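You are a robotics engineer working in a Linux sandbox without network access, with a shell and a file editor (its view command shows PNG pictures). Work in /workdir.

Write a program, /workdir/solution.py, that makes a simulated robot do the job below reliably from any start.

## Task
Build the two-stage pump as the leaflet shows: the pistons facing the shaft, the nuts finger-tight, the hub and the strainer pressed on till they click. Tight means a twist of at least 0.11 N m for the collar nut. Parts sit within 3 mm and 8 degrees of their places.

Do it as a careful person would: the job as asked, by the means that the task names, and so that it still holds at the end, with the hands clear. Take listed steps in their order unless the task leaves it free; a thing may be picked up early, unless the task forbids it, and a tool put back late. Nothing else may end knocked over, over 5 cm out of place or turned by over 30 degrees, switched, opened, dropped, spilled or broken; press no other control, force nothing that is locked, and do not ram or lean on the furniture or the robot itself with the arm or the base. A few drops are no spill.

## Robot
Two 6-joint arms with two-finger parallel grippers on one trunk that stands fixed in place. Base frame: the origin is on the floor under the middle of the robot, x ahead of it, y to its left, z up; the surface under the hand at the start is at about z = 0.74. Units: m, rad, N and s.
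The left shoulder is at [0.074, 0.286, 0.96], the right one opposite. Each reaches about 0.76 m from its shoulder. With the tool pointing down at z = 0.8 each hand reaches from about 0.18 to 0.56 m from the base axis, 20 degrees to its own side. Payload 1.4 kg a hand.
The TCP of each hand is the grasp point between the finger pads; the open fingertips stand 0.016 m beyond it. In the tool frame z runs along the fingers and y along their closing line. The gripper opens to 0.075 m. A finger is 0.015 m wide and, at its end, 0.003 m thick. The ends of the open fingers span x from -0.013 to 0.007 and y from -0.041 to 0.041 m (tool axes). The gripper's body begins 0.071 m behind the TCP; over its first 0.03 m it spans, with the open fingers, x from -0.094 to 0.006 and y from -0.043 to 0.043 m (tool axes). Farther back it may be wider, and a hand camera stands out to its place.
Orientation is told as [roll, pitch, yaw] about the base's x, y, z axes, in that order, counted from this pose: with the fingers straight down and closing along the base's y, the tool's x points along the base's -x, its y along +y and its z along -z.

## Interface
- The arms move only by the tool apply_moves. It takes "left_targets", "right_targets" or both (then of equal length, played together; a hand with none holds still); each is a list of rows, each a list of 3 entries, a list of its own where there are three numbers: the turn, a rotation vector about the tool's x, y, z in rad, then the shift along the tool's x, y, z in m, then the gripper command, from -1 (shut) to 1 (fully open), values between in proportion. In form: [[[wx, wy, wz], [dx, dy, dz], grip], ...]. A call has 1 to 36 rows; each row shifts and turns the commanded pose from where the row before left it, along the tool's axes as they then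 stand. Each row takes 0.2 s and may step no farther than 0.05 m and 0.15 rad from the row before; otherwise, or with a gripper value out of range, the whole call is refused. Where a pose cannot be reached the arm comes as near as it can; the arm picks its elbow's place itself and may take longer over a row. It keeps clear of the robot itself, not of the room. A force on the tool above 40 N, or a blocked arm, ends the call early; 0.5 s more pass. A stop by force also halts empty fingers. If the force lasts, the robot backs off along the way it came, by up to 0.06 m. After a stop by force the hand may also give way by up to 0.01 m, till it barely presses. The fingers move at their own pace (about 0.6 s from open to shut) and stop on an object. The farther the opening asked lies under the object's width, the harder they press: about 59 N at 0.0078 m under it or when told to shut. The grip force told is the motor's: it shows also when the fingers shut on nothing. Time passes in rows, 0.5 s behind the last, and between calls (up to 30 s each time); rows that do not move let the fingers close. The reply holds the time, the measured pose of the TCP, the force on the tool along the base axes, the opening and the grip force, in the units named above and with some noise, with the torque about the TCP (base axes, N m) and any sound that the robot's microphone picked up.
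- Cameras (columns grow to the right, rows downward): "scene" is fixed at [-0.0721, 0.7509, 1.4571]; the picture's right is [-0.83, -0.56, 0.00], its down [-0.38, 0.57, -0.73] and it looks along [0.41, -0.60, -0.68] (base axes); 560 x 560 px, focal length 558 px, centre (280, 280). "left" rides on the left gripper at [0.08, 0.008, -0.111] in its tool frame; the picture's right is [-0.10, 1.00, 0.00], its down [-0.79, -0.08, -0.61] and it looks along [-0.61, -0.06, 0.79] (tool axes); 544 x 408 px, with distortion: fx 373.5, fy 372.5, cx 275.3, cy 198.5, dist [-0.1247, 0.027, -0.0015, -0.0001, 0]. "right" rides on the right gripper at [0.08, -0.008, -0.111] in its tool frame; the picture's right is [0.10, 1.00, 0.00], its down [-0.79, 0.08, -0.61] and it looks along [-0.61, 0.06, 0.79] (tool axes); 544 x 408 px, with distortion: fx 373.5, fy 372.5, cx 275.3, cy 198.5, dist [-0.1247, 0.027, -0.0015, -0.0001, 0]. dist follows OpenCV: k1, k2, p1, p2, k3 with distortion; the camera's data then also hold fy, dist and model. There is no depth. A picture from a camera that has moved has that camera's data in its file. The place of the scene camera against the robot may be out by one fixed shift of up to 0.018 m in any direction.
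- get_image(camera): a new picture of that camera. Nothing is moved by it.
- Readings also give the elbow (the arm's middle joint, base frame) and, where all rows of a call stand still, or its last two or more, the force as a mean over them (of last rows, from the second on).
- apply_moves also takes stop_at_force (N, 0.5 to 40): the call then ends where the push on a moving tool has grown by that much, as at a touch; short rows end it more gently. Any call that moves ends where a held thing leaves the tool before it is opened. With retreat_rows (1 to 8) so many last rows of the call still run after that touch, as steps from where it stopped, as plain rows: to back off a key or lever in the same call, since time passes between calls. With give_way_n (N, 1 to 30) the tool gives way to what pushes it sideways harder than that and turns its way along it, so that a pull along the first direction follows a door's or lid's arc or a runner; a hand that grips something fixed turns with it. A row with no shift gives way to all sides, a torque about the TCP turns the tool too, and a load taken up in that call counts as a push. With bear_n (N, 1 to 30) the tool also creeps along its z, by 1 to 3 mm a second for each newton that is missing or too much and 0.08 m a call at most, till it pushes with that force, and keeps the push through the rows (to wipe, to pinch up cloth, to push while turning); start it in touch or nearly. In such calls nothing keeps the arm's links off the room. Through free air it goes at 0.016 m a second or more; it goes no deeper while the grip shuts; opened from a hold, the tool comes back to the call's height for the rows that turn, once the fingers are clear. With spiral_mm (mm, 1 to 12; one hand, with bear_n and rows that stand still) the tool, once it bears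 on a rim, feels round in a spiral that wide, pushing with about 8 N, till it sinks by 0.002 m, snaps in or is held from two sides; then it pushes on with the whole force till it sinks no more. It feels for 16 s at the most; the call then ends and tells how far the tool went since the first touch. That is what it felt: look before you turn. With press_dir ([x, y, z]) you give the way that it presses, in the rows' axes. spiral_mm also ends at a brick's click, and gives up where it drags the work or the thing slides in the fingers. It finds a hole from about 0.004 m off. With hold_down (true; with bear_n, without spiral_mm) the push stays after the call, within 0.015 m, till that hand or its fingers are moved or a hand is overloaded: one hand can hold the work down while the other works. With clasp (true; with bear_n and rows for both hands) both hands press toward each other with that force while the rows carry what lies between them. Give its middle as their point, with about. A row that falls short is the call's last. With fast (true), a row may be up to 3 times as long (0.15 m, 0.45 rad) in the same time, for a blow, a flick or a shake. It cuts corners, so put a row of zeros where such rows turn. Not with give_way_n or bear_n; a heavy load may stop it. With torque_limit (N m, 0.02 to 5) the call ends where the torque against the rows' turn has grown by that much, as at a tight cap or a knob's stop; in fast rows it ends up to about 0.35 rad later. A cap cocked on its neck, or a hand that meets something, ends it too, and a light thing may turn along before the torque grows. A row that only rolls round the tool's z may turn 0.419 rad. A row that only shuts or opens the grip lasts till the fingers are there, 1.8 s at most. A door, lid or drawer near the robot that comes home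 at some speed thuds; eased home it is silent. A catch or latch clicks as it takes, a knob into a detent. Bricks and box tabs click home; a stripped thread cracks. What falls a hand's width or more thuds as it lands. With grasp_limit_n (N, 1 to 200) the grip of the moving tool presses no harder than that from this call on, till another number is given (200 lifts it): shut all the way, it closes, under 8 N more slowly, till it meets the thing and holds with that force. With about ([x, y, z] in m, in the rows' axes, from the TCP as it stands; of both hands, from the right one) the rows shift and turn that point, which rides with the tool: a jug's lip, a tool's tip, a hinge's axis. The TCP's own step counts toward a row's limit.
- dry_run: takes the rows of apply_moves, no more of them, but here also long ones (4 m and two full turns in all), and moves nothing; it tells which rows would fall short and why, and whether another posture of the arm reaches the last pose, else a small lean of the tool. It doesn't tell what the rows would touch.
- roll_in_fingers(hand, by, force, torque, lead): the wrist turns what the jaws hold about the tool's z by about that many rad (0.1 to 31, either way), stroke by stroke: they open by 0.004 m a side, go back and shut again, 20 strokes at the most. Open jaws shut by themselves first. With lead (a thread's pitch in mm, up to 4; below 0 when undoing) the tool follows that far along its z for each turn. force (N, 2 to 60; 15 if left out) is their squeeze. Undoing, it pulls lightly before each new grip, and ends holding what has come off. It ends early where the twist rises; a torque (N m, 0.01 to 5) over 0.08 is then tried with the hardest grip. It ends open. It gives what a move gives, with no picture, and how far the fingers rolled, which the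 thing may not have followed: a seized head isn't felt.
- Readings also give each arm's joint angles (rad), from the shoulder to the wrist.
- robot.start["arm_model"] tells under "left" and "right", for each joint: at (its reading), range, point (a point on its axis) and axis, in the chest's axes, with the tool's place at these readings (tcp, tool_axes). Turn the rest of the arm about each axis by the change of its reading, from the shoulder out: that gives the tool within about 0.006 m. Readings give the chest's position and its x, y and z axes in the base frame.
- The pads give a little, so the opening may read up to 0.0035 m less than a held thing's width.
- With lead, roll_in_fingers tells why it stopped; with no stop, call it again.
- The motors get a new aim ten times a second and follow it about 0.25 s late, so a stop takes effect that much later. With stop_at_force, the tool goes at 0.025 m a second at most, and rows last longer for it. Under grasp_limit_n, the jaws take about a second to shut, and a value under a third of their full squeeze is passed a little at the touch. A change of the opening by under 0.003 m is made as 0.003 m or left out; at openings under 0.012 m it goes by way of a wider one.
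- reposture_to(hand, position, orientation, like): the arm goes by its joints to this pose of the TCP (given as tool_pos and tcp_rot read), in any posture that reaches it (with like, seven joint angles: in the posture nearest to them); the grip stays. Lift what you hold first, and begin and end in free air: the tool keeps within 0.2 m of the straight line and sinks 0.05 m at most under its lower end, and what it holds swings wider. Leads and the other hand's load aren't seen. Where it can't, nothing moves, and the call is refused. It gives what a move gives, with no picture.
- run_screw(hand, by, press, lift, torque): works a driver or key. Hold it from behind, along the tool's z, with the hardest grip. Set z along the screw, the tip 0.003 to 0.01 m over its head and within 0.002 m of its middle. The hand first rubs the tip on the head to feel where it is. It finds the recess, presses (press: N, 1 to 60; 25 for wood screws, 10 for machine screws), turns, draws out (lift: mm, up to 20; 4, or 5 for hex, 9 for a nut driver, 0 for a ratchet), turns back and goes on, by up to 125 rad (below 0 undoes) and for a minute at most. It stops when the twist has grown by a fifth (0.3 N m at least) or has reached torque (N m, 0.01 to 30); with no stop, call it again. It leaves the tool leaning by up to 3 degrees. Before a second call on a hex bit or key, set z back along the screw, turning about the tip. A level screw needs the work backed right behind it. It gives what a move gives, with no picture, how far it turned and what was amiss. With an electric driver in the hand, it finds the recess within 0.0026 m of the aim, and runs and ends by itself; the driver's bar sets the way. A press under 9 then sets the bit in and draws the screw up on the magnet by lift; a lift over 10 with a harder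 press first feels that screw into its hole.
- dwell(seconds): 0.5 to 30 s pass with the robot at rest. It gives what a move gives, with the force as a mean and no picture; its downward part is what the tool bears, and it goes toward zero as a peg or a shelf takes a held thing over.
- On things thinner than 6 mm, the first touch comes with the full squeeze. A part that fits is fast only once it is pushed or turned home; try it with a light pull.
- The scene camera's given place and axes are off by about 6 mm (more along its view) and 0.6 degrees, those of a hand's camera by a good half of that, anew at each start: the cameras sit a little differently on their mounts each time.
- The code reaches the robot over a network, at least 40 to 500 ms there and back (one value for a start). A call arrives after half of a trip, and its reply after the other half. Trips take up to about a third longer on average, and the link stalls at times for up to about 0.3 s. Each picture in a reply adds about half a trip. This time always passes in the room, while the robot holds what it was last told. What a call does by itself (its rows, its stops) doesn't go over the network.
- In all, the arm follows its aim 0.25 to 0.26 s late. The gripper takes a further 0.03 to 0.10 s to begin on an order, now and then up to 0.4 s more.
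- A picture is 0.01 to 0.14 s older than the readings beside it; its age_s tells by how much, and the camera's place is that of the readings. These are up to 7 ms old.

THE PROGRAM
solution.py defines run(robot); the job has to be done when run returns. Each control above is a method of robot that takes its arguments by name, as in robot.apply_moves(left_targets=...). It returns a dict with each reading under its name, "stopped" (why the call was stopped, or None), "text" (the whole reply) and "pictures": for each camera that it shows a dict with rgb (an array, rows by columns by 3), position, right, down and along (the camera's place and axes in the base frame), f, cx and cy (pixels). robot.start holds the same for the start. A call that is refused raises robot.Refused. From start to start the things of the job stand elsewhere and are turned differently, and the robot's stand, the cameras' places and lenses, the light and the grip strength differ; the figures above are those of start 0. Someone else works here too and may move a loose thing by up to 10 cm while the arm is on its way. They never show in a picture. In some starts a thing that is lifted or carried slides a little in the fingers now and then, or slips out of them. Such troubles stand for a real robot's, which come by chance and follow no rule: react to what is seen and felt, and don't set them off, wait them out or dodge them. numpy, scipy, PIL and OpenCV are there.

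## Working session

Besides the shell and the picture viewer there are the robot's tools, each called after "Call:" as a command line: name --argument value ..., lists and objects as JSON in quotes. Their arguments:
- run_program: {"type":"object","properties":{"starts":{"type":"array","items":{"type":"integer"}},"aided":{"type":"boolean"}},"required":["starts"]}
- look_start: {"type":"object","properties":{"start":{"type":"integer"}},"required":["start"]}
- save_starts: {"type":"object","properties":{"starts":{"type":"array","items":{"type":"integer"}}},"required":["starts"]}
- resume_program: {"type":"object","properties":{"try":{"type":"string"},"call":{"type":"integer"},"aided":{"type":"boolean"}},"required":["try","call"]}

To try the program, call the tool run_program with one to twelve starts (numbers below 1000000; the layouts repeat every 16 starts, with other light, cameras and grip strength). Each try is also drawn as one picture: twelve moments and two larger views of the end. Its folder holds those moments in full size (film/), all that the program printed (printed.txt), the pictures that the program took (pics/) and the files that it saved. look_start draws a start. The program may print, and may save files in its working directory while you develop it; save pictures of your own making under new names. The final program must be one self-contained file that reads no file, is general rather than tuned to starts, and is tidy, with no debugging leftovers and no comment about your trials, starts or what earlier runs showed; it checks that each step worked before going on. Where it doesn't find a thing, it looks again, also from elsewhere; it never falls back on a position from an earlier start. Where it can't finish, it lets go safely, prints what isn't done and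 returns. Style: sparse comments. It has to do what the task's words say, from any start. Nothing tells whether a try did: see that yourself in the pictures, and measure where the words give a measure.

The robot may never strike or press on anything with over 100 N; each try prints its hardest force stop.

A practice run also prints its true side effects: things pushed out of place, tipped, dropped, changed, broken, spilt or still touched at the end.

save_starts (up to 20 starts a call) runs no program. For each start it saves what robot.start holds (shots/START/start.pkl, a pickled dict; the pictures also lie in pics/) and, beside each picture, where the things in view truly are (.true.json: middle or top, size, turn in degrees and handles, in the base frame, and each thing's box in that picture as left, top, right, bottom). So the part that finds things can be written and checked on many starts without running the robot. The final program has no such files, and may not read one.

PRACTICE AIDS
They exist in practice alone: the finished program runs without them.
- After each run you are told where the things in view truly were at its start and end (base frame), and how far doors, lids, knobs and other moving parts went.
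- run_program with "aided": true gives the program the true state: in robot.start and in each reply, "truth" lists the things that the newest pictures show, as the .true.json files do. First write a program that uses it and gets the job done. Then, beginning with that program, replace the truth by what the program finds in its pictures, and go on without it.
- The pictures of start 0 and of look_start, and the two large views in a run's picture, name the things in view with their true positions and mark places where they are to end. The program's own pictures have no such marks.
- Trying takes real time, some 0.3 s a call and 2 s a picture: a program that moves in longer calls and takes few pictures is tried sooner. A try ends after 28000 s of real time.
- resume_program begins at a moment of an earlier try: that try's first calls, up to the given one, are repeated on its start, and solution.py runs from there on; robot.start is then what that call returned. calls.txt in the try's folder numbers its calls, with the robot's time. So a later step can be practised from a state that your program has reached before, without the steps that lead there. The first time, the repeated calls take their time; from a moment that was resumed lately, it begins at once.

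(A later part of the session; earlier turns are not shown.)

```bash
cd /workdir; cat mk; cat dev/drv_push.py; sed -n '78,120p' dev/dbg.py; sed -n '385,398p' runs/047_start90/calls.txt | cut -c1-120; grep "^39[0-6] " runs/047_start90/mycalls.txt | cut -c1-150
```

```text
#!/bin/bash
# ./mk [dbg DRIVER] [-r RUN:TAG]   or   ./mk final
cd /workdir; python - "$@" <<'P'
import glob,sys,re,symtable,builtins,pickle
a=sys.argv[1:]; res=None
if '-r' in a:
    i=a.index('-r'); run,tag=a[i+1].split(':'); del a[i:i+2]
    d=glob.glob('/workdir/runs/%s*'%(run if '_' in run else '%03d_'%int(run)))[0]; res=f'{d}/state_{tag}.pkl'
    print(d.split('/')[-1],[l for l in open(d+'/log.txt') if 'STATE %s '%tag in l])
stop=99
if '-s' in a:
    i=a.index('-s'); stop=int(a[i+1]); del a[i:i+2]
final=a==['final']
parts=[open(f).read().strip('\n') for f in sorted(glob.glob('src/*.py'))+([] if final else ['dev/%s.py'%x for x in a])]
s='\n\n\n'.join(parts)+'\n'
s=''.join(l for l in s.splitlines(True) if not l.rstrip().endswith('#dbg')) if final else s+'RESUME=%r\nSTOP=%r\n'%(res,stop)
t=symtable.symtable(s,'s','exec'); g={x.get_name() for x in t.get_symbols() if x.is_assigned() or x.is_imported()}|set(dir(builtins))|({'CALLS'} if not final else set())
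def walk(t):
    for x in t.get_symbols():
        if x.is_global() and x.get_name() not in g and not x.is_declared_global() and x.get_name()!='JOB': print('UNDEFINED',t.get_name(),x.get_name())
    for c in t.get_children(): walk(c)
walk(t); open('solution.py','w').write(s); print(s.count('\n'),'lines')
P
def dbg_build(self):
    part=self.scene.fitted(STRAINER)[0]
    arm=self.handler.push(part,*PUSHES[STRAINER]); note("clicked",self.scene.clicked)
    note(self.handler.inspect(part,arm))
Job.build=dbg_build
    JOB=job; return job

def dbg_build(self):
    if self.scene.pump is None:
        self.survey.calibrate(); save_state(self,"cal")
    if self.survey.views:
        self.survey.find_parts()
        note([(p.kind.name, round(float(p.belief), 1)) for p in self.scene.parts]); save_state(self,"survey")
    for kind in STEPS[self.done:STOP]:
        self.gather()
        self.persist(self.step,kind); save_state(self,str(self.done))
Job.build=dbg_build
385 626.6 s apply_moves
386 627.6 s apply_moves
387 628.4 s apply_moves
388 628.5 s get_image
389 631.2 s apply_moves
390 632.4 s apply_moves
391 638.8 s apply_moves
392 638.9 s get_image
393 651.5 s apply_moves
394 651.5 s get_image
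395 661.6 s apply_moves
396 661.6 s get_image
397 672.1 s apply_moves
398 672.2 s get_image
390 apply_moves left rows 3 {} cpu 0.02 wall 0.74 sim 1.2 | [0.4541, 0.0321, 0.9583] [-3.5, 2.8, -0.4] [0.02, 0.0, -0.02] op 0.0 |  
391 apply_moves left rows 26 {} cpu 0.61 wall 3.18 sim 6.4 | [0.3473, 0.1147, 0.9065] [2.2, -0.9, 0.0] [0.0, 0.0, -0.03] op 0.0 |  
392 get_image  rows 0 {'camera': 'left'} cpu 0.00 wall 0.90 sim 0.0 | None None None op None |  
393 apply_moves left rows 19 {} cpu 8.19 wall 5.95 sim 12.7 | [0.4083, 0.076, 0.9106] [-1.3, 0.8, -1.5] [-0.03, -0.01, -0.01] op 0.0 |  
394 get_image  rows 0 {'camera': 'left'} cpu 0.00 wall 1.24 sim 0.0 | None None None op None |  
395 apply_moves left rows 17 {} cpu 6.01 wall 5.96 sim 10.1 | [0.4207, -0.0243, 0.9123] [-1.9, 1.7, 0.1] [-0.02, 0.01, -0.03] op 0.0 |  
396 get_image  rows 0 {'camera': 'left'} cpu 0.00 wall 1.28 sim 0.0 | None None None op None |  
```

```bash
cd /workdir; ls; wc -l src/*; cat mk; ls runs | tail -15; df -h /workdir | tail -1; free -m
```

```text
dev
mk
pics
runs
shots
solution.py
src
start0
tmp
   114 src/00_base.py
   210 src/10_shape.py
   190 src/20_view.py
   114 src/25_parts.py
   131 src/30_chain.py
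   306 src/40_arm.py
   308 src/50_scene.py
   249 src/55_detect.py
   299 src/60_plan.py
   252 src/70_survey.py
   392 src/75_handle.py
   122 src/77_nuts.py
   170 src/80_job.py
  2857 total
#!/bin/bash
# ./mk [dbg DRIVER] [-r RUN:TAG]   or   ./mk final
cd /workdir; python - "$@" <<'P'
import glob,sys,re,symtable,builtins,pickle
a=sys.argv[1:]; res=None
if '-r' in a:
    i=a.index('-r'); run,tag=a[i+1].split(':'); del a[i:i+2]
    d=glob.glob('/workdir/runs/%s*'%(run if '_' in run else '%03d_'%int(run)))[0]; res=f'{d}/state_{tag}.pkl'
    print(d.split('/')[-1],[l for l in open(d+'/log.txt') if 'STATE %s '%tag in l])
stop=99
if '-s' in a:
    i=a.index('-s'); stop=int(a[i+1]); del a[i:i+2]
final=a==['final']
parts=[open(f).read().strip('\n') for f in sorted(glob.glob('src/*.py'))+([] if final else ['dev/%s.py'%x for x in a])]
s='\n\n\n'.join(parts)+'\n'
s=''.join(l for l in s.splitlines(True) if not l.rstrip().endswith('#dbg')) if final else s+'RESUME=%r\nSTOP=%r\n'%(res,stop)
t=symtable.symtable(s,'s','exec'); g={x.get_name() for x in t.get_symbols() if x.is_assigned() or x.is_imported()}|set(dir(builtins))|({'CALLS'} if not final else set())
def walk(t):
    for x in t.get_symbols():
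        if x.is_global() and x.get_name() not in g and not x.is_declared_global() and x.get_name()!='JOB': print('UNDEFINED',t.get_name(),x.get_name())
    for c in t.get_children(): walk(c)
walk(t); open('solution.py','w').write(s); print(s.count('\n'),'lines')
P
044_start61
045_start66
046_start67
047_start75
047_start76
047_start77
047_start79
047_start80
047_start81
047_start82
047_start83
047_start84
047_start86
047_start88
047_start90
/dev/vda        252G   29G   53G  35% /
               total        used        free      shared  buff/cache   available
Mem:            3984         375        3325          13         559        3609
Swap:              0           0           0
```

```bash
cd /workdir; cat src/80_job.py; cat dev/drv_push.py; cat dev/dbg.py
```

```text
# ---------------------------------------------------------------- the leaflet's steps

STEPS = [IDLER, SHAFT, PLATE, ECCENTRIC, PISTON, PISTON, PISTON, CARRIER, NUT, NUT, NUT,
         BEARING, SPACER, HUB, STRAINER, SPIDER]
SNAPPING = (HUB, STRAINER)
PUSHES = {BEARING: (22, 12), SPIDER: (8, 14), HUB: (22, 30), STRAINER: (12, 30)}  # fingertips' span (mm), force (N)


class Job:
    def __init__(self, robot):
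        self.scene = Scene()
        self.arms = [Arm(robot, side, self.scene) for side in ("left", "right")]
        self.survey = Survey(self.arms, self.scene)
        self.planner = Planner(self.arms, self.scene)
        self.handler = Handler(self.survey, self.planner)
        self.done, self.placed, self.spanner, self.considered = 0, None, None, []
        self.mishaps = (Trouble, robot.Refused, ValueError, IndexError, cv2.error)

    def persist(self, action, *arguments):
        """Runs an action, and again after each mishap."""
        for _ in range(8):
            try:
                self.handler.recover()
                return action(*arguments)
            except self.mishaps as trouble:
                print(f"Trying again: {trouble}.")
                note("TROUBLE", trouble, "" if isinstance(trouble, Trouble) else __import__("traceback").format_exc())  #dbg
                reason = trouble
        raise Failure(reason)

    def seat(self, kind):
        on, fitted = self.scene.on_pump, self.scene.fitted
        if kind is IDLER:
            return Seat(kind, [on(0, -30, 21, yaw) for yaw in turns(30)], 15)
        if kind is SHAFT:
            mesh = 18 * DEG - yaw_of(inv(self.scene.pump) @ fitted(IDLER)[0].pose)
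            return Seat(kind, [on(0, 0, 21, mesh + yaw) for yaw in turns(36)], 15, anchor=fitted(IDLER)[0])
        if kind is PLATE:
            return Seat(kind, [on(0, 0, 45.8)], 49.4)
        shaft = (fitted(SHAFT) + [Part(SHAFT, on(z=21))])[0]
        if kind is ECCENTRIC:
            return Seat(kind, [shaft.pose @ flat(1.5 * MM, 0, 42.6 * MM, yaw) for yaw in turns(36)], 13, anchor=shaft)
        if kind is PISTON:
            angle = STUDS[::-1][len(fitted(kind))]
            return Seat(kind, [on(*polar(STUD_RING, angle), 52.8, angle)], 42.4, 0.3)
        if kind is CARRIER:
            return Seat(kind, [on(0, 0, 78.7, yaw) for yaw in turns(120)], 17)
        if kind is NUT:
            angle = STUDS[::-1][len(fitted(kind))]
            return Seat(kind, [on(*polar(STUD_RING, angle), 86, yaw) for yaw in turns(15)], 9, 5)
        if kind is STRAINER:
            return Seat(kind, [on(-88, 0, 32.6, yaw) for yaw in turns(15)], 13, 4)
        if kind is SPIDER:
            hub = (fitted(HUB) + [Part(HUB, on(z=107))])[0]
            return Seat(kind, [hub.pose @ flat(0, 0, 13 * MM, yaw) for yaw in turns(60)], 12, 5, 5, hub)
        level, *travel = {BEARING: (65.3, 22.6, 10, 9), SPACER: (76.2, 11.5), HUB: (86, 14, 6)}[kind]
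        return Seat(kind, [shaft.pose @ flat(0, 0, level * MM, yaw) for yaw in turns(15)], *travel, anchor=shaft)

    def gather(self):
        """Fetches the parts that the growing pump would shut in; each is considered once."""
        while parts := [part for part in self.scene.loose() if part not in self.considered]:
            self.considered.append(parts[0])
            with contextlib.suppress(Failure):
                self.persist(self.bring_near, parts[0])

    def bring_near(self, part):
        if part in self.scene.loose() and self.planner.shut_in(part):
            note("GATHER", part.kind.name)  #dbg
            self.handler.fetch(self.seat(part.kind), [part])

    def notches(self, arm, poses):
        """By how many notches the hand can turn the held nut clockwise from each of the poses."""
        places = np.array([pose @ flat(yaw=-k * NOTCH) for pose in poses for k in range(1, 9)])
        cost = pose_costs(arm, NUT, places, [Grasp(inv(arm.hold), 0.013, 0.021)], self.scene.relief([arm.load]))
        return np.cumprod(cost.reshape(-1, 8) < 6, 1).sum(1)

    def start_thread(self, arm, seat, start):
        """Sets the nut on its stud and turns it as far as the hand easily goes; gives its pose once it holds."""
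        handler = self.handler
        for _ in range(3):
            if plan := self.planner.place(arm, seat.goals, -0.4 * np.minimum(self.notches(arm, seat.goals), 6)):
                start = plan.goal
            goal = handler.insert(arm, seat, start)
            slide = gaps(goal[None], (arm.pose @ arm.hold)[None])[0, :3] * [1, 1, 0]
            if norm(slide) > 2.5 * MM:
                arm.shift(slide)
                arm.press(6, 0.003)
                note("  slid", handler.height(arm, goal) * 1e3, gaps(goal[None], (arm.pose @ arm.hold)[None])[0] * 1e3, arm.force)  #dbg
            if count := self.notches(arm, [arm.pose @ arm.hold])[0]:
                arm.move([turned(arm.aim, -Z * (k + 1) * NOTCH, goal[:3, 3]) for k in range(count)], torque_limit=TIGHT)
            pose = flat(*goal[:2, 3], goal[2, 3] + handler.height(arm, goal), yaw_of(arm.pose @ arm.hold))
            if arm.tug():
                return pose
            arm.rise(0.012)
            arm.check_load()
            handler.see_held(arm, arm.look(), loose=True)
        raise Trouble("the nut doesn't take the thread")

    def install(self, kind):
        """Puts a part in its place; gives it and the arm that did."""
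        handler, seat = self.handler, self.seat(kind)
        plan = handler.fetch(seat)
        arm, part = plan.arm, plan.part
        self.scene.clicked = False
        goal = (self.start_thread if kind is NUT else handler.insert)(arm, seat, plan.goal)
        for force in (28, 30, 30) if kind in SNAPPING else () if kind is NUT else (10,):
            arm.press(force, 0.01 * (kind in SNAPPING))
            note("  home", handler.height(arm, goal) * 1e3, arm.force, sounds(arm))  #dbg
            if self.scene.clicked:
                break
        if kind in SNAPPING and not self.scene.clicked:
            arm.relax()
            handler.see_held(arm, arm.look(), loose=True)
            if handler.height(arm, goal) > 7 * MM:
                raise Trouble(f"the {kind.name} stands on the rim of its place")
        handler.release(arm, kind in SNAPPING and self.scene.clicked)
        part.pose, part.fitted = goal, True
        self.scene.astray.clear()
        self.scene.sort_out()
        return part, arm

    def step(self, kind):
        """Fits one part; after a mishap it goes on from where things stand."""
        handler = self.handler
        if not (self.placed and self.placed[0].fitted and handler.inspect(*self.placed)):
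            self.placed = self.install(kind)
            self.spanner = Spanner(handler, self.placed[0], self.scene.on_pump(z=86)[2, 3]) if kind is NUT else None
        part, arm = self.placed
        if kind is NUT:
            self.spanner.tighten()
        else:
            if kind in PUSHES and not (kind in SNAPPING and self.scene.clicked):
                arm = handler.push(part, *PUSHES[kind])
            if not handler.inspect(part, arm):
                raise Trouble(f"the {kind.name} isn't in its place")
            if kind in SNAPPING and not self.scene.clicked:
                raise Trouble(f"the {kind.name} hasn't clicked")
        self.done, self.placed = self.done + 1, None

    def build(self):
        self.survey.calibrate()
        self.survey.find_parts()
        for kind in STEPS:
            self.gather()
            self.persist(self.step, kind)

    def clear_off(self):
        """Lets go of everything and takes both hands away from the work."""
        for arm in self.arms:
            for way in (self.handler.put_aside, self.handler.let_go):
                if arm.load and arm.holding:
                    with contextlib.suppress(*self.mishaps):
                        way(arm)
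            arm.load = None
        for arm in self.arms:
            for relief in [self.survey.cover()] + ([self.scene.relief()] if self.scene.parts else []):
                with contextlib.suppress(*self.mishaps):
                    self.survey.park(arm, relief)


def run(robot):
    job = Job(robot)
    job = dbg_start(job)  #dbg
    try:
        job.build()
        print("The pump is built.")
    except (Failure, *job.mishaps) as reason:
        print(f"Stopped: {reason}. Not done: {', '.join(kind.name for kind in STEPS[job.done:])}.")
    finally:
        job.clear_off()
def dbg_build(self):
    part=self.scene.fitted(STRAINER)[0]
    arm=self.handler.push(part,*PUSHES[STRAINER]); note("clicked",self.scene.clicked)
    note(self.handler.inspect(part,arm))
Job.build=dbg_build
import os, pickle, time, io, sys
np.set_printoptions(precision=2,suppress=True,linewidth=220)
class Rec:
    def __init__(s,robot,n=0): s.robot=robot; s.start=robot.start; s.n=n; s.Refused=robot.Refused; s.last=robot.start; s.seen=None; s.cpu=time.process_time(); globals().update(CALLS=open('mycalls.txt','w'),LOG=open('log.txt','w'))
    def __getattr__(s,name):
        f=getattr(s.robot,name)
        def call(**kw):
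            t0=time.time(); c0=time.process_time(); r=f(**kw); s.n+=1
            rows=kw.get('left_targets') or kw.get('right_targets') or []; side='left' if 'left_targets' in kw else 'right'
            extra=[l[:200] for l in r.get('text','').split('\n') if not l.startswith(('time','left_','right_','chest','left joints','right joints','stops so far'))] if name!='get_image' else ''
            CALLS.write(f"{s.n} {name} {side if rows else ''} rows {len(rows)} {({k:v for k,v in kw.items() if 'targets' not in k})} cpu {c0-s.cpu:.2f} wall {time.time()-t0:.2f} sim {r.get('time_s',0)-s.last['time_s'] if 'time_s' in r else 0:.1f} | {r.get(side+'_tool_pos')} {r.get(side+'_wrist_force')} {r.get(side+'_wrist_torque')} op {r.get(side+'_opening')} | {r.get('stopped') or ''} {extra or ''}\n"); CALLS.flush(); s.cpu=time.process_time()
            if 'time_s' in r: s.last=r
            if 'truth' in r and r['truth']: s.seen=r['truth']
            return r
        return call
REC=LOG=None; T0=time.time(); SHOWN=[0]
def fmt(a):
    if isinstance(a,(float,np.floating)): return '%.3g'%a
    if isinstance(a,np.ndarray): return '['+' '.join(('%.1f' if np.abs(a).max()>1.5 else '%.3f')%v for v in a.ravel())+']'
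    if isinstance(a,list): return ' '.join(fmt(v) for v in a)
    return str(a)
def note(*a): print(f'{REC.n if REC else 0:4d}',*[fmt(v) for v in a],flush=True,file=LOG)
def sounds(arm):
    return [l[:160] for l in arm.reply['text'].split('\n') if not l.startswith(('time','left_','right_','chest','left joints','right joints','stopped in','stops so'))]
def show(view,tag,sights):
    if REC is None: return
    os.makedirs('v',exist_ok=True); SHOWN[0]+=1
    px=[view.edges(*s[1:])[2] for s in sights]
    pickle.dump(dict(rgb=view.rgb,px=px,tag=tag,n=REC.n,pose=view.pose,tool=view.tool,side=view.arm.side,opening=view.opening,mount=view.arm.mount,
       truth=getattr(REC,'seen',None),solids=[(name_of(s[1]),s[2]) for s in sights],others=[(name_of(o[0]),o[1]) for o in sights[0][3]],
       cam=dict(focal=view.focal,centre=view.centre,dist=view.dist),pump=JOB.scene.pump),open(f'v/{REC.n:04d}_{SHOWN[0]:04d}_{tag}.pkl','wb'))
def named():
    d={'HOUSING':HOUSING}
    for k in KINDS: d['K:'+k.name]=k; d['S:'+k.name]=k.shape
    for n,v in globals().items():
        if isinstance(v,Shape): d[n]=v
    return d
def name_of(o): return next((n for n,v in named().items() if v is o),'?')
def save_state(job,tag):
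    keep=job.mishaps; job.mishaps=None
    try: save_state_(job,tag)
    finally: job.mishaps=keep
def save_state_(job,tag):
    ids={id(v):n for n,v in named().items()}; ids[id(REC)]='REC'
    for n,v in globals().items():
        if isinstance(v,type) and v.__module__==Job.__module__: ids[id(v)]='C:'+n
    class P(pickle.Pickler):
        def persistent_id(s,o): return ids.get(id(o))
        def reducer_override(s,o):
            if id(type(o)) in ids: return (object.__new__,(type(o),),{k:({} if k=='_grown' else None if k in('_slopes','_tints') else v) for k,v in o.__dict__.items()})
            return NotImplemented
def load_state(path):
    d=named(); d['REC']=REC
    class U(pickle.Unpickler):
        def persistent_load(s,n): return globals()[n[2:]] if n.startswith('C:') else d[n]
    REC.n,job=U(open(path,'rb')).load(); return job
def truth_parts(T):
    out=[]
    for t in T:
        k=[k for k in KINDS if k.name==t['name']][0]; yaw=(t['yaw']+(90 if k in(PLATE,CARRIER) else 0))*DEG
        R=rot(Z*yaw) if t['tilt']<45 else rot(Z*(yaw+math.pi/2))@rot(Y*t['tilt']*DEG)
        out.append(Part(k,frame(np.array(t['centre'])-R@k.shape.middle,R)))
        if t['tilt']<45: out[-1].pose[2,3]=t['foot_top_z'][0]
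    return out

def dbg_lead(arm):
    if REC: CALLS.write('      lead %s\n'%fmt(gaps(arm.command[None],arm.reading[None])[0]*1e3))

def dbg_start(job):
    global REC,JOB
    REC=Rec(job.arms[0].robot)
    if RESUME:
        job=load_state(RESUME); job.done=getattr(job,'done',len(job.scene.fitted()))
        for a in job.arms: a.scene=job.scene; a.__dict__.setdefault('failures',[]); a.__dict__.setdefault('told_mounts',[])
        job.scene.ground=Scene().ground; job.scene.__dict__.setdefault('astray',set()); job.scene.__dict__.setdefault('clicked',False); job.placed=None; job.__dict__.setdefault('considered',[]); job.mishaps=(Trouble,REC.Refused,ValueError,IndexError,cv2.error)
    for a in job.arms: a.robot=REC
    JOB=job; return job

def dbg_build(self):
    if self.scene.pump is None:
        self.survey.calibrate(); save_state(self,"cal")
    if self.survey.views:
        self.survey.find_parts()
        note([(p.kind.name, round(float(p.belief), 1)) for p in self.scene.parts]); save_state(self,"survey")
    for kind in STEPS[self.done:STOP]:
        self.gather()
        self.persist(self.step,kind); save_state(self,str(self.done))
Job.build=dbg_build
```

```bash
cd /workdir; cat src/75_handle.py
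```

```text
# ---------------------------------------------------------------- taking, setting down and fitting one part

def squash(tool, middle, share):
    """How rubber gives way between the fingers."""
    about = frame(middle, tool[:3, :3])
    return about @ np.diag([1 + share / 2, 1 - share, 1, 1]) @ inv(about)


class Handler:
    def __init__(self, survey, planner):
        self.survey, self.planner, self.scene, self.arms = survey, planner, survey.scene, survey.arms

    def see_part(self, arm, view, part, spread):
        """Fits a resting part and tells whether it may still be there; its error in height is put down to the arm."""
        others = self.survey.nearby(arm, view, [part])
        if view.clear(carry(part.pose, part.kind.crown), others).mean() < 0.3:
            note("  hidden")  #dbg
            return True
        fit = refit(view, part.kind, part.pose, others, spread)
        note("  part", fit.quality, fit.weakest, fit.count, fit.state * 1e3)  #dbg
        show(view, "part", [(view, part.kind.shape, fit.move @ part.pose, others)])  #dbg
        if fit.quality < 0.33 - glare(part.kind, not part.upright) / 2 or fit.count < 40:
            return False
        upright, part.pose = part.upright, fit.move @ part.pose
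        if part.kind is PLATE:
            spin_plate(view, part, others)
        if upright:
            part.pose = shifted(part.pose, -Z * fit.state[2])
            arm.offset = frame(-Z * fit.state[2]) @ arm.offset
        return True

    def see_held(self, arm, view, loose=False, needed=True):
        """Fits the part in the fingers, where it may have slid."""
        part, kind, pose = arm.load, arm.load.kind, view.tool @ arm.hold
        axis = pose[:3, 2] if abs(arm.hold[1, 2]) < 0.8 else -view.tool[:3, 2]
        across = unit(np.cross(view.tool[:3, 1], axis))
        about = frame(carry(view.tool, Z * 0.01), np.c_[across, np.cross(axis, across), axis])
        others, spin, fits = self.survey.nearby(arm, view, [part]), 2 if kind.period else 0, []
        for share in (0, 0.04, 0.08) if kind is SPIDER else (0,):
            sights = [(view, kind.shape, squash(view.tool, carry(pose, kind.shape.middle), share) @ pose, others)]
            fits.append((Fit(sights, about, sizes((1.2, 0.4, 1.2), (0.3, 0.8, spin)), (5, 3, 2)), sights))
        note("  squash", [pair[0].quality for pair in fits]) if kind is SPIDER else 0  #dbg
        fit, sights = max(fits, key=lambda pair: pair[0].quality)
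        slid = best_fit(sights, about, sizes((2.5, 0.4, 2.5), (0.3, 0.8, spin)), (5, 3, 2), scatter(sizes((1.5, 0, 2), 0), 6))
        sigma = sizes((3, 2, 3), (15, 5, 8)) if loose else sizes((3, 0.5, 4), (0.5, 6, 2 * spin))
        wide = best_fit(sights, about, sigma, (10, 6, 3, 2), scatter(sigma, 24 if loose or fit.quality < 0.4 else 4))
        note("  held", fit.quality, fit.count, fit.state * 1e3, "slid", slid.quality, "wide", wide.quality, wide.state * 1e3)  #dbg
        for other in (slid, wide):
            if other.quality > fit.quality + 0.04 + (0.004 if loose else 0.012) * norm(other.state[3:5]) / DEG:
                fit = other
        part.pose = fit.move @ pose
        if kind is PLATE:
            part.pose = Fit([(view, PLATE_HOLES, part.pose, others + [(PLATE_BOSS, part.pose)])], part.pose,
                            sizes(0, (0, 0, 2)), (5, 3, 2)).move @ part.pose
        show(view, "held", [(view, kind.shape, part.pose, others)])  #dbg
        if fit.quality > 0.25:
            arm.hold = inv(view.tool) @ part.pose
        elif needed:
            raise Trouble(f"the {kind.name} isn't seen in the hand")
        return fit.quality > 0.25

    def see_fitted(self, arm, view, part):
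        """Follows a fitted part, which may lean and turn in its play."""
        kind, others = part.kind, self.survey.nearby(arm, view, [part])
        if kind is SHAFT and not self.scene.fitted(ECCENTRIC):
            spin_shaft(view, part, others)
        sigma = sizes(0.3, (0.7, 0.7, 4 if kind.period else 0))
        starts = [sizes(0, (0, 0, turn)) for turn in ((0, 9, -9, 18) if kind in (IDLER, HUB) else (0,))]
        if kind is NUT:
            sigma = sizes((0.3, 0.3, 4), (0, 0, 20))
            starts = [sizes((0, 0, drop), (0, 0, turn)) for drop in (0, -2.5) for turn in (0, 20, -20)]
        fit = best_fit([(view, kind.shape, part.pose, others)], part.pose, sigma, (6, 3, 2), starts)
        note("  fitted", kind.name, fit.quality, fit.count, fit.state * 1e3, untwist(inv(self.scene.pump) @ fit.move @ part.pose) * 1e3)  #dbg
        show(view, "fitted", [(view, kind.shape, fit.move @ part.pose, others)])  #dbg
        if kind is NUT and fit.quality < 0.5 and self.askew(view, part, others, fit.quality):
            return False
        if fit.quality > 0.3:
            part.pose = fit.move @ part.pose
        return fit.quality > 0.3

    def askew(self, view, nut, others, square):
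        """Tells whether a nut only hangs on its stud's tip, and then counts it as loose again."""
        tip = frame(np.r_[nut.pose[:2, 3], self.scene.on_pump(z=95)[2, 3]])
        pose = flat(*tip[:2, 3], tip[2, 3] - 2.5 * MM)
        starts = [untwist(frame(rotation=rot(np.r_[polar(tilt * DEG, way), 0]) @ rot(Z * spin * DEG)))
                  for tilt in (9, 26) for way in turns(45) for spin in (-15, 15)]
        fit = best_fit([(view, NUT.shape, pose, others)], tip, sizes(1.5, (25, 25, 30)), (8, 5, 3, 2), starts)
        middle = carry(inv(pose) @ fit.move @ pose, NUT.shape.middle)
        note("  askew", fit.quality, middle * 1e3, tilt_of(fit.move @ pose) / DEG)  #dbg
        if fit.quality > max(square + 0.12, 0.42) and norm(middle[:2]) > 1.6 * MM:
            nut.pose, nut.fitted = fit.move @ pose, False
            self.scene.sort_out()
        return not nut.fitted

    def approach(self, plan):
        """Looks at the part from above; tells whether the plan still holds."""
        arm, part, scene = plan.arm, plan.part, self.scene
        relief, pose, opening = scene.relief(), part.pose @ plan.grasp.pose, plan.grasp.opening + 0.03
        self.survey.make_way(arm, relief)
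        least = max(relief.rise(pose[None], hand_cloud(min(opening, SPAN)), MARGIN)[0], 0) + HEADROOM
        above = [shifted(pose, Z * height) for height in np.linspace(max(least + 0.007, 0.045), least, 5)]
        arm.travel(above[np.argmax(np.minimum(arm.chain.solve(above)[1], -0.02))], relief, opening)
        view = arm.look()
        self.survey.locate(arm, view)
        seen = take_stock(view, scene, close=True)
        show(view, "stock", [(view, *other.solid, ()) for other in scene.loose()])  #dbg
        note("  seen", [other.kind.name for other in seen], gaps((part.pose @ plan.grasp.pose)[None], pose[None])[0] * 1e3)  #dbg
        if part not in scene.parts or part not in seen and not self.see_part(arm, view, part, 5):
            part.belief *= part in seen
            scene.sort_out()
            self.survey.search(part.kind, part.middle)
            return False
        cost = pose_costs(arm, part.kind, part.pose[None], [plan.grasp], scene.relief([part]))[0, 0]
        moved = gaps((part.pose @ plan.grasp.pose)[None], pose[None])[0]
        return cost < plan.cost + 0.8 and norm(moved[:3]) < 0.02 and norm(moved[3:]) < 0.25

    def hover(self, arm, part, grasp):
        """Brings the fingertips just over the part and looks at it closely; gives the pose of the grasp."""
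        pose = part.pose @ grasp.pose
        arm.failures.append(pose)
        height = max(self.scene.relief().rise(pose[None], hand_cloud(grasp.opening), 8)[0], 0) + 5 * MM
        arm.grip = grip_for(grasp.opening)
        arm.nudge(shifted(pose, Z * height))
        for _ in range(2):
            if not self.see_part(arm, arm.look(), part, 2.5):
                raise Trouble(f"the {part.kind.name} isn't where it was")
            pose = part.pose @ grasp.pose
            far = norm(arm.gap(pose)[:2]) > 4 * MM
            arm.settle(shifted(pose, Z * height), MM, 3)
            if not far:
                break
        return pose

    def grab(self, arm, part, grasp):
        pose = self.hover(arm, part, grasp)
        if arm.sink(pose) > 2.5 * MM:
            raise Trouble(f"the fingers meet something by the {part.kind.name}")
        hold, squeeze = inv(arm.pose) @ part.pose, 6 if part.kind is SPIDER else 200
        hold[1, 3] = inv(grasp.pose)[1, 3]
        tips_over = grasp.skew and abs((grasp.slant @ hold)[1, 3]) < 6 * MM
        arm.shut(min(squeeze, 8) if tips_over else squeeze)
        note("  closed", arm.opening * 1e3, grasp.width * 1e3, grasp.skew * 1e3, untwist(inv(arm.pose) @ part.pose @ grasp.pose) * 1e3, arm.force)  #dbg
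        under, over = (8 if part.kind is SPIDER else 6) * MM, grasp.skew + (3 if part.upright else 5.5) * MM
        if not max(grasp.width - under, 1.5 * MM) < arm.opening < grasp.width + over:
            arm.open(grasp.opening)
            self.withdraw(arm, part)
            self.survey.review(part)
            raise Trouble(f"the fingers miss the {part.kind.name}")
        arm.take(part, hold, grasp)
        arm.shift(Z * 0.012)
        if arm.squeeze < squeeze:
            arm.shut(squeeze)
            note("  squeezed", arm.opening * 1e3)  #dbg
        arm.check_load()
        if grasp.skew and arm.opening < grasp.width + grasp.skew / 2 - MM:
            arm.hold = grasp.slant @ hold
        self.see_held(arm, arm.look(), loose=grasp.price > 0.9)
        arm.failures.pop()

    def drag(self, arm, part, hook, way):
        arm.sink(shifted(self.hover(arm, part, hook), Z * 4 * MM), MM)
        arm.press(3, 0.008)
        start = arm.pose
        arm.press(2, aims=between(arm.aim, shifted(arm.aim, way), 0.006))
        note("  dragged", way * 1e3, (arm.pose - start)[:3, 3] * 1e3, (start - part.pose @ hook.pose)[:3, 3] * 1e3, arm.force, sounds(arm))  #dbg
        part.pose, part.range = shifted(part.pose, (arm.pose - start)[:3, 3] * [1, 1, 0]), 0.3
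        self.scene.sort_out()
        arm.relax()
        self.withdraw(arm, part)

    @staticmethod
    def withdraw(arm, part):
        rise = Relief([carry(part.pose, part.kind.skin)]).rise(arm.pose[None], arm.cloud(), 8)[0]
        arm.rise(max(rise, 0) + 8 * MM)

    def release(self, arm, fast=False):
        """A part that sits fast is let go as the push ends, so that the hand can't lever it out."""
        part = arm.load
        arm.grip = grip_for(arm.passing) if fast else arm.grip
        arm.relax()
        part.pose = arm.pose @ arm.hold
        arm.open(arm.passing)
        arm.load = None
        self.withdraw(arm, part)

    def set_down(self, arm, goal):
        part, relief = arm.load, self.scene.relief([arm.load])
        arm.travel(shifted(goal, Z * 0.015) @ inv(arm.hold), relief)
        seen = self.see_held(arm, arm.look(), needed=False)
        arm.settle(shifted(goal, Z * 0.008) @ inv(arm.hold), 2 * MM)
        arm.press(4, 0.014)
        arm.check_load()
        note("  down", self.height(arm, goal) * 1e3)  #dbg
        self.release(arm)
        part.pose = shifted(goal, (part.pose[:3, 3] - goal[:3, 3]) * [1, 1, 0])
        part.belief, part.range, part.spins = 5.0, 0.3, 0.0
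        self.scene.sort_out()
        if not (seen and part.upright):
            self.doubt(part)

    def doubt(self, part):
        """Notes that a part may have rolled on since it was let go."""
        part.belief = 0.9
        self.scene.astray.add(part.kind)
        self.scene.sort_out()

    def let_go(self, arm):
        """Lowers what the arm holds onto whatever is under it."""
        part = arm.load
        for _ in range(2):
            arm.press(4, 0.08)
        self.release(arm)
        self.doubt(part)

    def put_aside(self, arm, seat=None):
        """Sets down what the arm holds, upright if it can."""
        part, planner = arm.load, self.planner
        plan = seat and seat.kind is part.kind and planner.place(arm, *planner.stages(part, seat))
        plan = plan or planner.place(arm, *planner.stands(part))
        plan = plan or planner.place(arm, *planner.stands(part, tilt_of(arm.pose @ arm.hold)))
        if plan:
            self.set_down(arm, plan.goal)
        else:
            self.let_go(arm)

    def fetch(self, seat, parts=None):
        """Ends with a part held so that it can go to the seat. Given parts are only stood where that is easy."""
        watched = None
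        for _ in range(10):
            if not self.scene.loose(seat.kind):
                self.survey.search(seat.kind, self.scene.pump[:3, 3])
            loose = self.scene.loose(seat.kind)
            in_the_way = [part for part in loose if self.scene.by_pump(part, 0.07)]
            if not (plan := self.planner.choose(seat, parts or in_the_way or loose, not parts)):
                self.survey.review((parts or in_the_way or loose)[0])
                raise Trouble(f"no way is found to take the {seat.kind.name}")
            arm, part, way = plan.arm, plan.part, (plan.goal - plan.part.pose)[:3, 3]
            note(part.kind.name, arm.side, plan.cost, plan.final, "tool", (part.pose @ plan.grasp.pose)[2, :2] / -DEG, part.middle, plan.grasp.width * 1e3)  #dbg
            gap = arm.gap(part.pose @ plan.grasp.pose)
            there = watched == (arm, part) and norm(gap[:2]) < 0.015 and norm(gap[3:]) < 0.3
            watched = None if there or self.approach(plan) else (arm, part)
            if watched and parts and part not in self.scene.parts:
                return None
            if watched:
                continue
            if not plan.grasp.width:
                self.drag(arm, part, plan.grasp, way)
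                continue
            self.grab(arm, part, plan.grasp)
            direct = plan.final and self.planner.place(arm, seat.goals, seat=seat)
            if direct:
                return direct
            planned = not plan.final and self.planner.place(arm, plan.goal[None])
            if planned and planned.cost < plan.cost:
                self.set_down(arm, plan.goal)
            else:
                self.put_aside(arm, seat)
            if parts and part in parts and part.upright:
                return None
        raise Trouble(f"the {seat.kind.name} can't be taken")

    @staticmethod
    def height(arm, goal):
        return (arm.pose @ arm.hold)[2, 3] - goal[2, 3] + max(arm.force[2], 0) / RIGIDITY

    def sight(self, arm, seat):
        """Sees pump, held part and seat anew; gives the goal."""
        arm.check_load()
        view = arm.look()
        self.survey.locate(arm, view)
        self.see_held(arm, view)
        if seat.kind is SHAFT:
            spin_shaft(view, arm.load, self.survey.nearby(arm, view, [arm.load]))
            arm.hold = inv(view.tool) @ arm.load.pose
            self.see_held(arm, view)
        if seat.anchor:
            before = seat.anchor.pose
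            self.see_fitted(arm, view, seat.anchor)
            seat.follow(seat.anchor.pose @ inv(before))
        return seat.nearest(arm.load.pose)

    def align(self, arm, seat, offset, within):
        """Brings the held part to that offset from its seat, by what the camera sees of both."""
        for _ in range(3):
            goal = self.sight(arm, seat)
            gap = gaps(shifted(goal, offset)[None], (arm.pose @ arm.hold)[None])[0]
            note("  align", gap * 1e3)  #dbg
            if norm(gap[:2]) < within and norm(gap[3:]) < 25 * within:
                break
            arm.settle(shifted(goal, offset) @ inv(arm.hold), 0.7 * within, 4)
            if norm(gap[:2]) < 2 * within and norm(gap[3:]) < 50 * within:
                break
        return goal

    def lower(self, arm, goal, short):
        """Presses lightly for as long as the part sinks; tells whether it has come near enough to the goal."""
        before = np.inf
        while before - 1.5 * MM > (height := self.height(arm, goal)) > short + 2.5 * MM:
            before = height
            arm.press(6, height)
            arm.check_load()
            note("  press", self.height(arm, goal) * 1e3, gaps(goal[None], (arm.pose @ arm.hold)[None])[0] * 1e3, arm.force, sounds(arm))  #dbg
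        return height <= short + 2.5 * MM

    def mesh(self, arm, seat, goal):
        """Twists the shaft to and fro on the idler's teeth; failing that, the seat is turned for the next try."""
        arm.press(6, aims=[turned(arm.aim, Z * angle, goal[:3, 3]) for angle in np.r_[0:16:4, 16:-16:-4, -16:1:4] * DEG])
        note("  mesh", self.height(arm, goal) * 1e3, arm.force, sounds(arm))  #dbg
        if self.lower(arm, goal, seat.short):
            return True
        seat.goals = seat.goals @ flat(yaw=SHAFT.period / 4)
        return False

    def insert(self, arm, seat, goal):
        """Lowers the held part till it bears on its seat; gives the goal. Later tries allow for the hand's drift
        on its way down, and aim a little long or short, as the camera judges distance least well."""
        part, relief = arm.load, self.scene.relief([arm.load])
        height = max(relief.rise(goal[None], part.kind.cloud, 4)[0], seat.mouth) + 7 * MM
        arm.travel(shifted(goal, Z * height) @ inv(arm.hold), relief)
        goal, height = self.align(arm, seat, Z * height, 1.2 * MM), seat.mouth + 3 * MM
        arm.sink(shifted(goal, Z * height) @ inv(arm.hold))
        ahead, drift = unit((goal - arm.pose @ arm.mount)[:3, 3] * [1, 1, 0]), np.zeros(3)
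        for attempt, beyond in enumerate(np.array([0, 0, 1.2, -1.2, 2.4, -2.4]) * MM):
            height = max(height, self.height(arm, goal))
            goal = self.align(arm, seat, Z * height + ahead * beyond - drift, 0.5 * MM)
            if self.lower(arm, goal, seat.short):
                return goal
            miss = (arm.pose @ arm.hold - goal)[:3, 3] * [1, 1, 0] - ahead * beyond
            drift += 0.7 * miss * (norm(miss) < 3.5 * MM)
            if part.kind is SHAFT and self.mesh(arm, seat, goal):
                return goal
            arm.press(8 + 3 * (attempt % 3), spiral_mm=2 + min(attempt, 3))
            note("  spiral", self.height(arm, goal) * 1e3, arm.force, sounds(arm))  #dbg
            if self.lower(arm, goal, seat.short):
                return goal
            height = self.height(arm, goal) + 3 * MM
            arm.relax()
            arm.shift(Z * 4 * MM)
        raise Trouble(f"the {part.kind.name} doesn't go into its place")

    def push(self, part, width, force):
        """Pushes a fitted part home with the fingertips `width` apart; gives the arm that did."""
        top, others = part.kind.height / MM, self.scene.relief([part])
        grasps = [grasp for pitch in PITCHES for grasp in Grip(width, top, top + 8, slack=0).grasps(turns(15), pitch * DEG)]
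        poses, plans = part.pose @ poses_of(grasps), []
        for arm in self.arms:
            cost = pose_costs(arm, part.kind, part.pose[None], grasps, others)[0] + 0.3 * norm(gaps(poses, arm.pose[None]))
            plans.append(Plan(cost.min(), arm, part, grasps[cost.argmin()], poses[cost.argmin()]))
        if not (plan := cheapest(plans)):
            raise Failure(f"no hand has room to push the {part.kind.name} home")
        arm, relief, above = plan.arm, self.scene.relief(), shifted(plan.goal, Z * 0.012)
        self.survey.make_way(arm, relief)
        arm.travel(above, relief, width * MM)
        self.survey.locate(arm, arm.look())
        arm.settle(above, MM, 3)
        arm.press(force, 0.012)
        height = max(arm.force[2], 0) / RIGIDITY - arm.gap(plan.goal)[2]
        note("  pushed", height * 1e3, arm.force, sounds(arm))  #dbg
        arm.relax()
        arm.rise(0.015)
        if height > 2.5 * MM:
            raise Trouble(f"the {part.kind.name} isn't home")
        return arm

    def inspect(self, part, arm):
        """Looks at a fitted part, from elsewhere if need be; tells whether it has stayed in its place."""
        survey, relief = self.survey, self.scene.relief()
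        rise = max(relief.rise(arm.aim[None], hand_cloud(SPAN), 6)[0] + 5 * MM, 0)
        arm.travel(shifted(arm.aim, Z * rise), relief, SPAN)
        for yaw in (None, 0, 50, -50):
            if view := arm.look() if yaw is None else survey.peek(arm, part.middle, yaw, 0.91):
                survey.locate(arm, view)
                if self.see_fitted(arm, view, part) or not part.fitted:
                    return part.fitted
        self.scene.lose(part)
        survey.search(part.kind, part.middle)
        return False

    def recover(self):
        """Frees the hands after a mishap."""
        for arm in self.arms:
            part = arm.load
            if part and arm.holding:
                self.put_aside(arm)
            elif part:
                arm.load, part.pose = None, arm.pose @ arm.hold
                self.scene.lose(part)
                arm.rise(0.05)
                self.survey.search(part.kind, part.middle)
            rise = self.scene.relief().rise(arm.pose[None], arm.cloud(), MARGIN)[0]
            if rise > 0:
                arm.rise(rise + HEADROOM)
```

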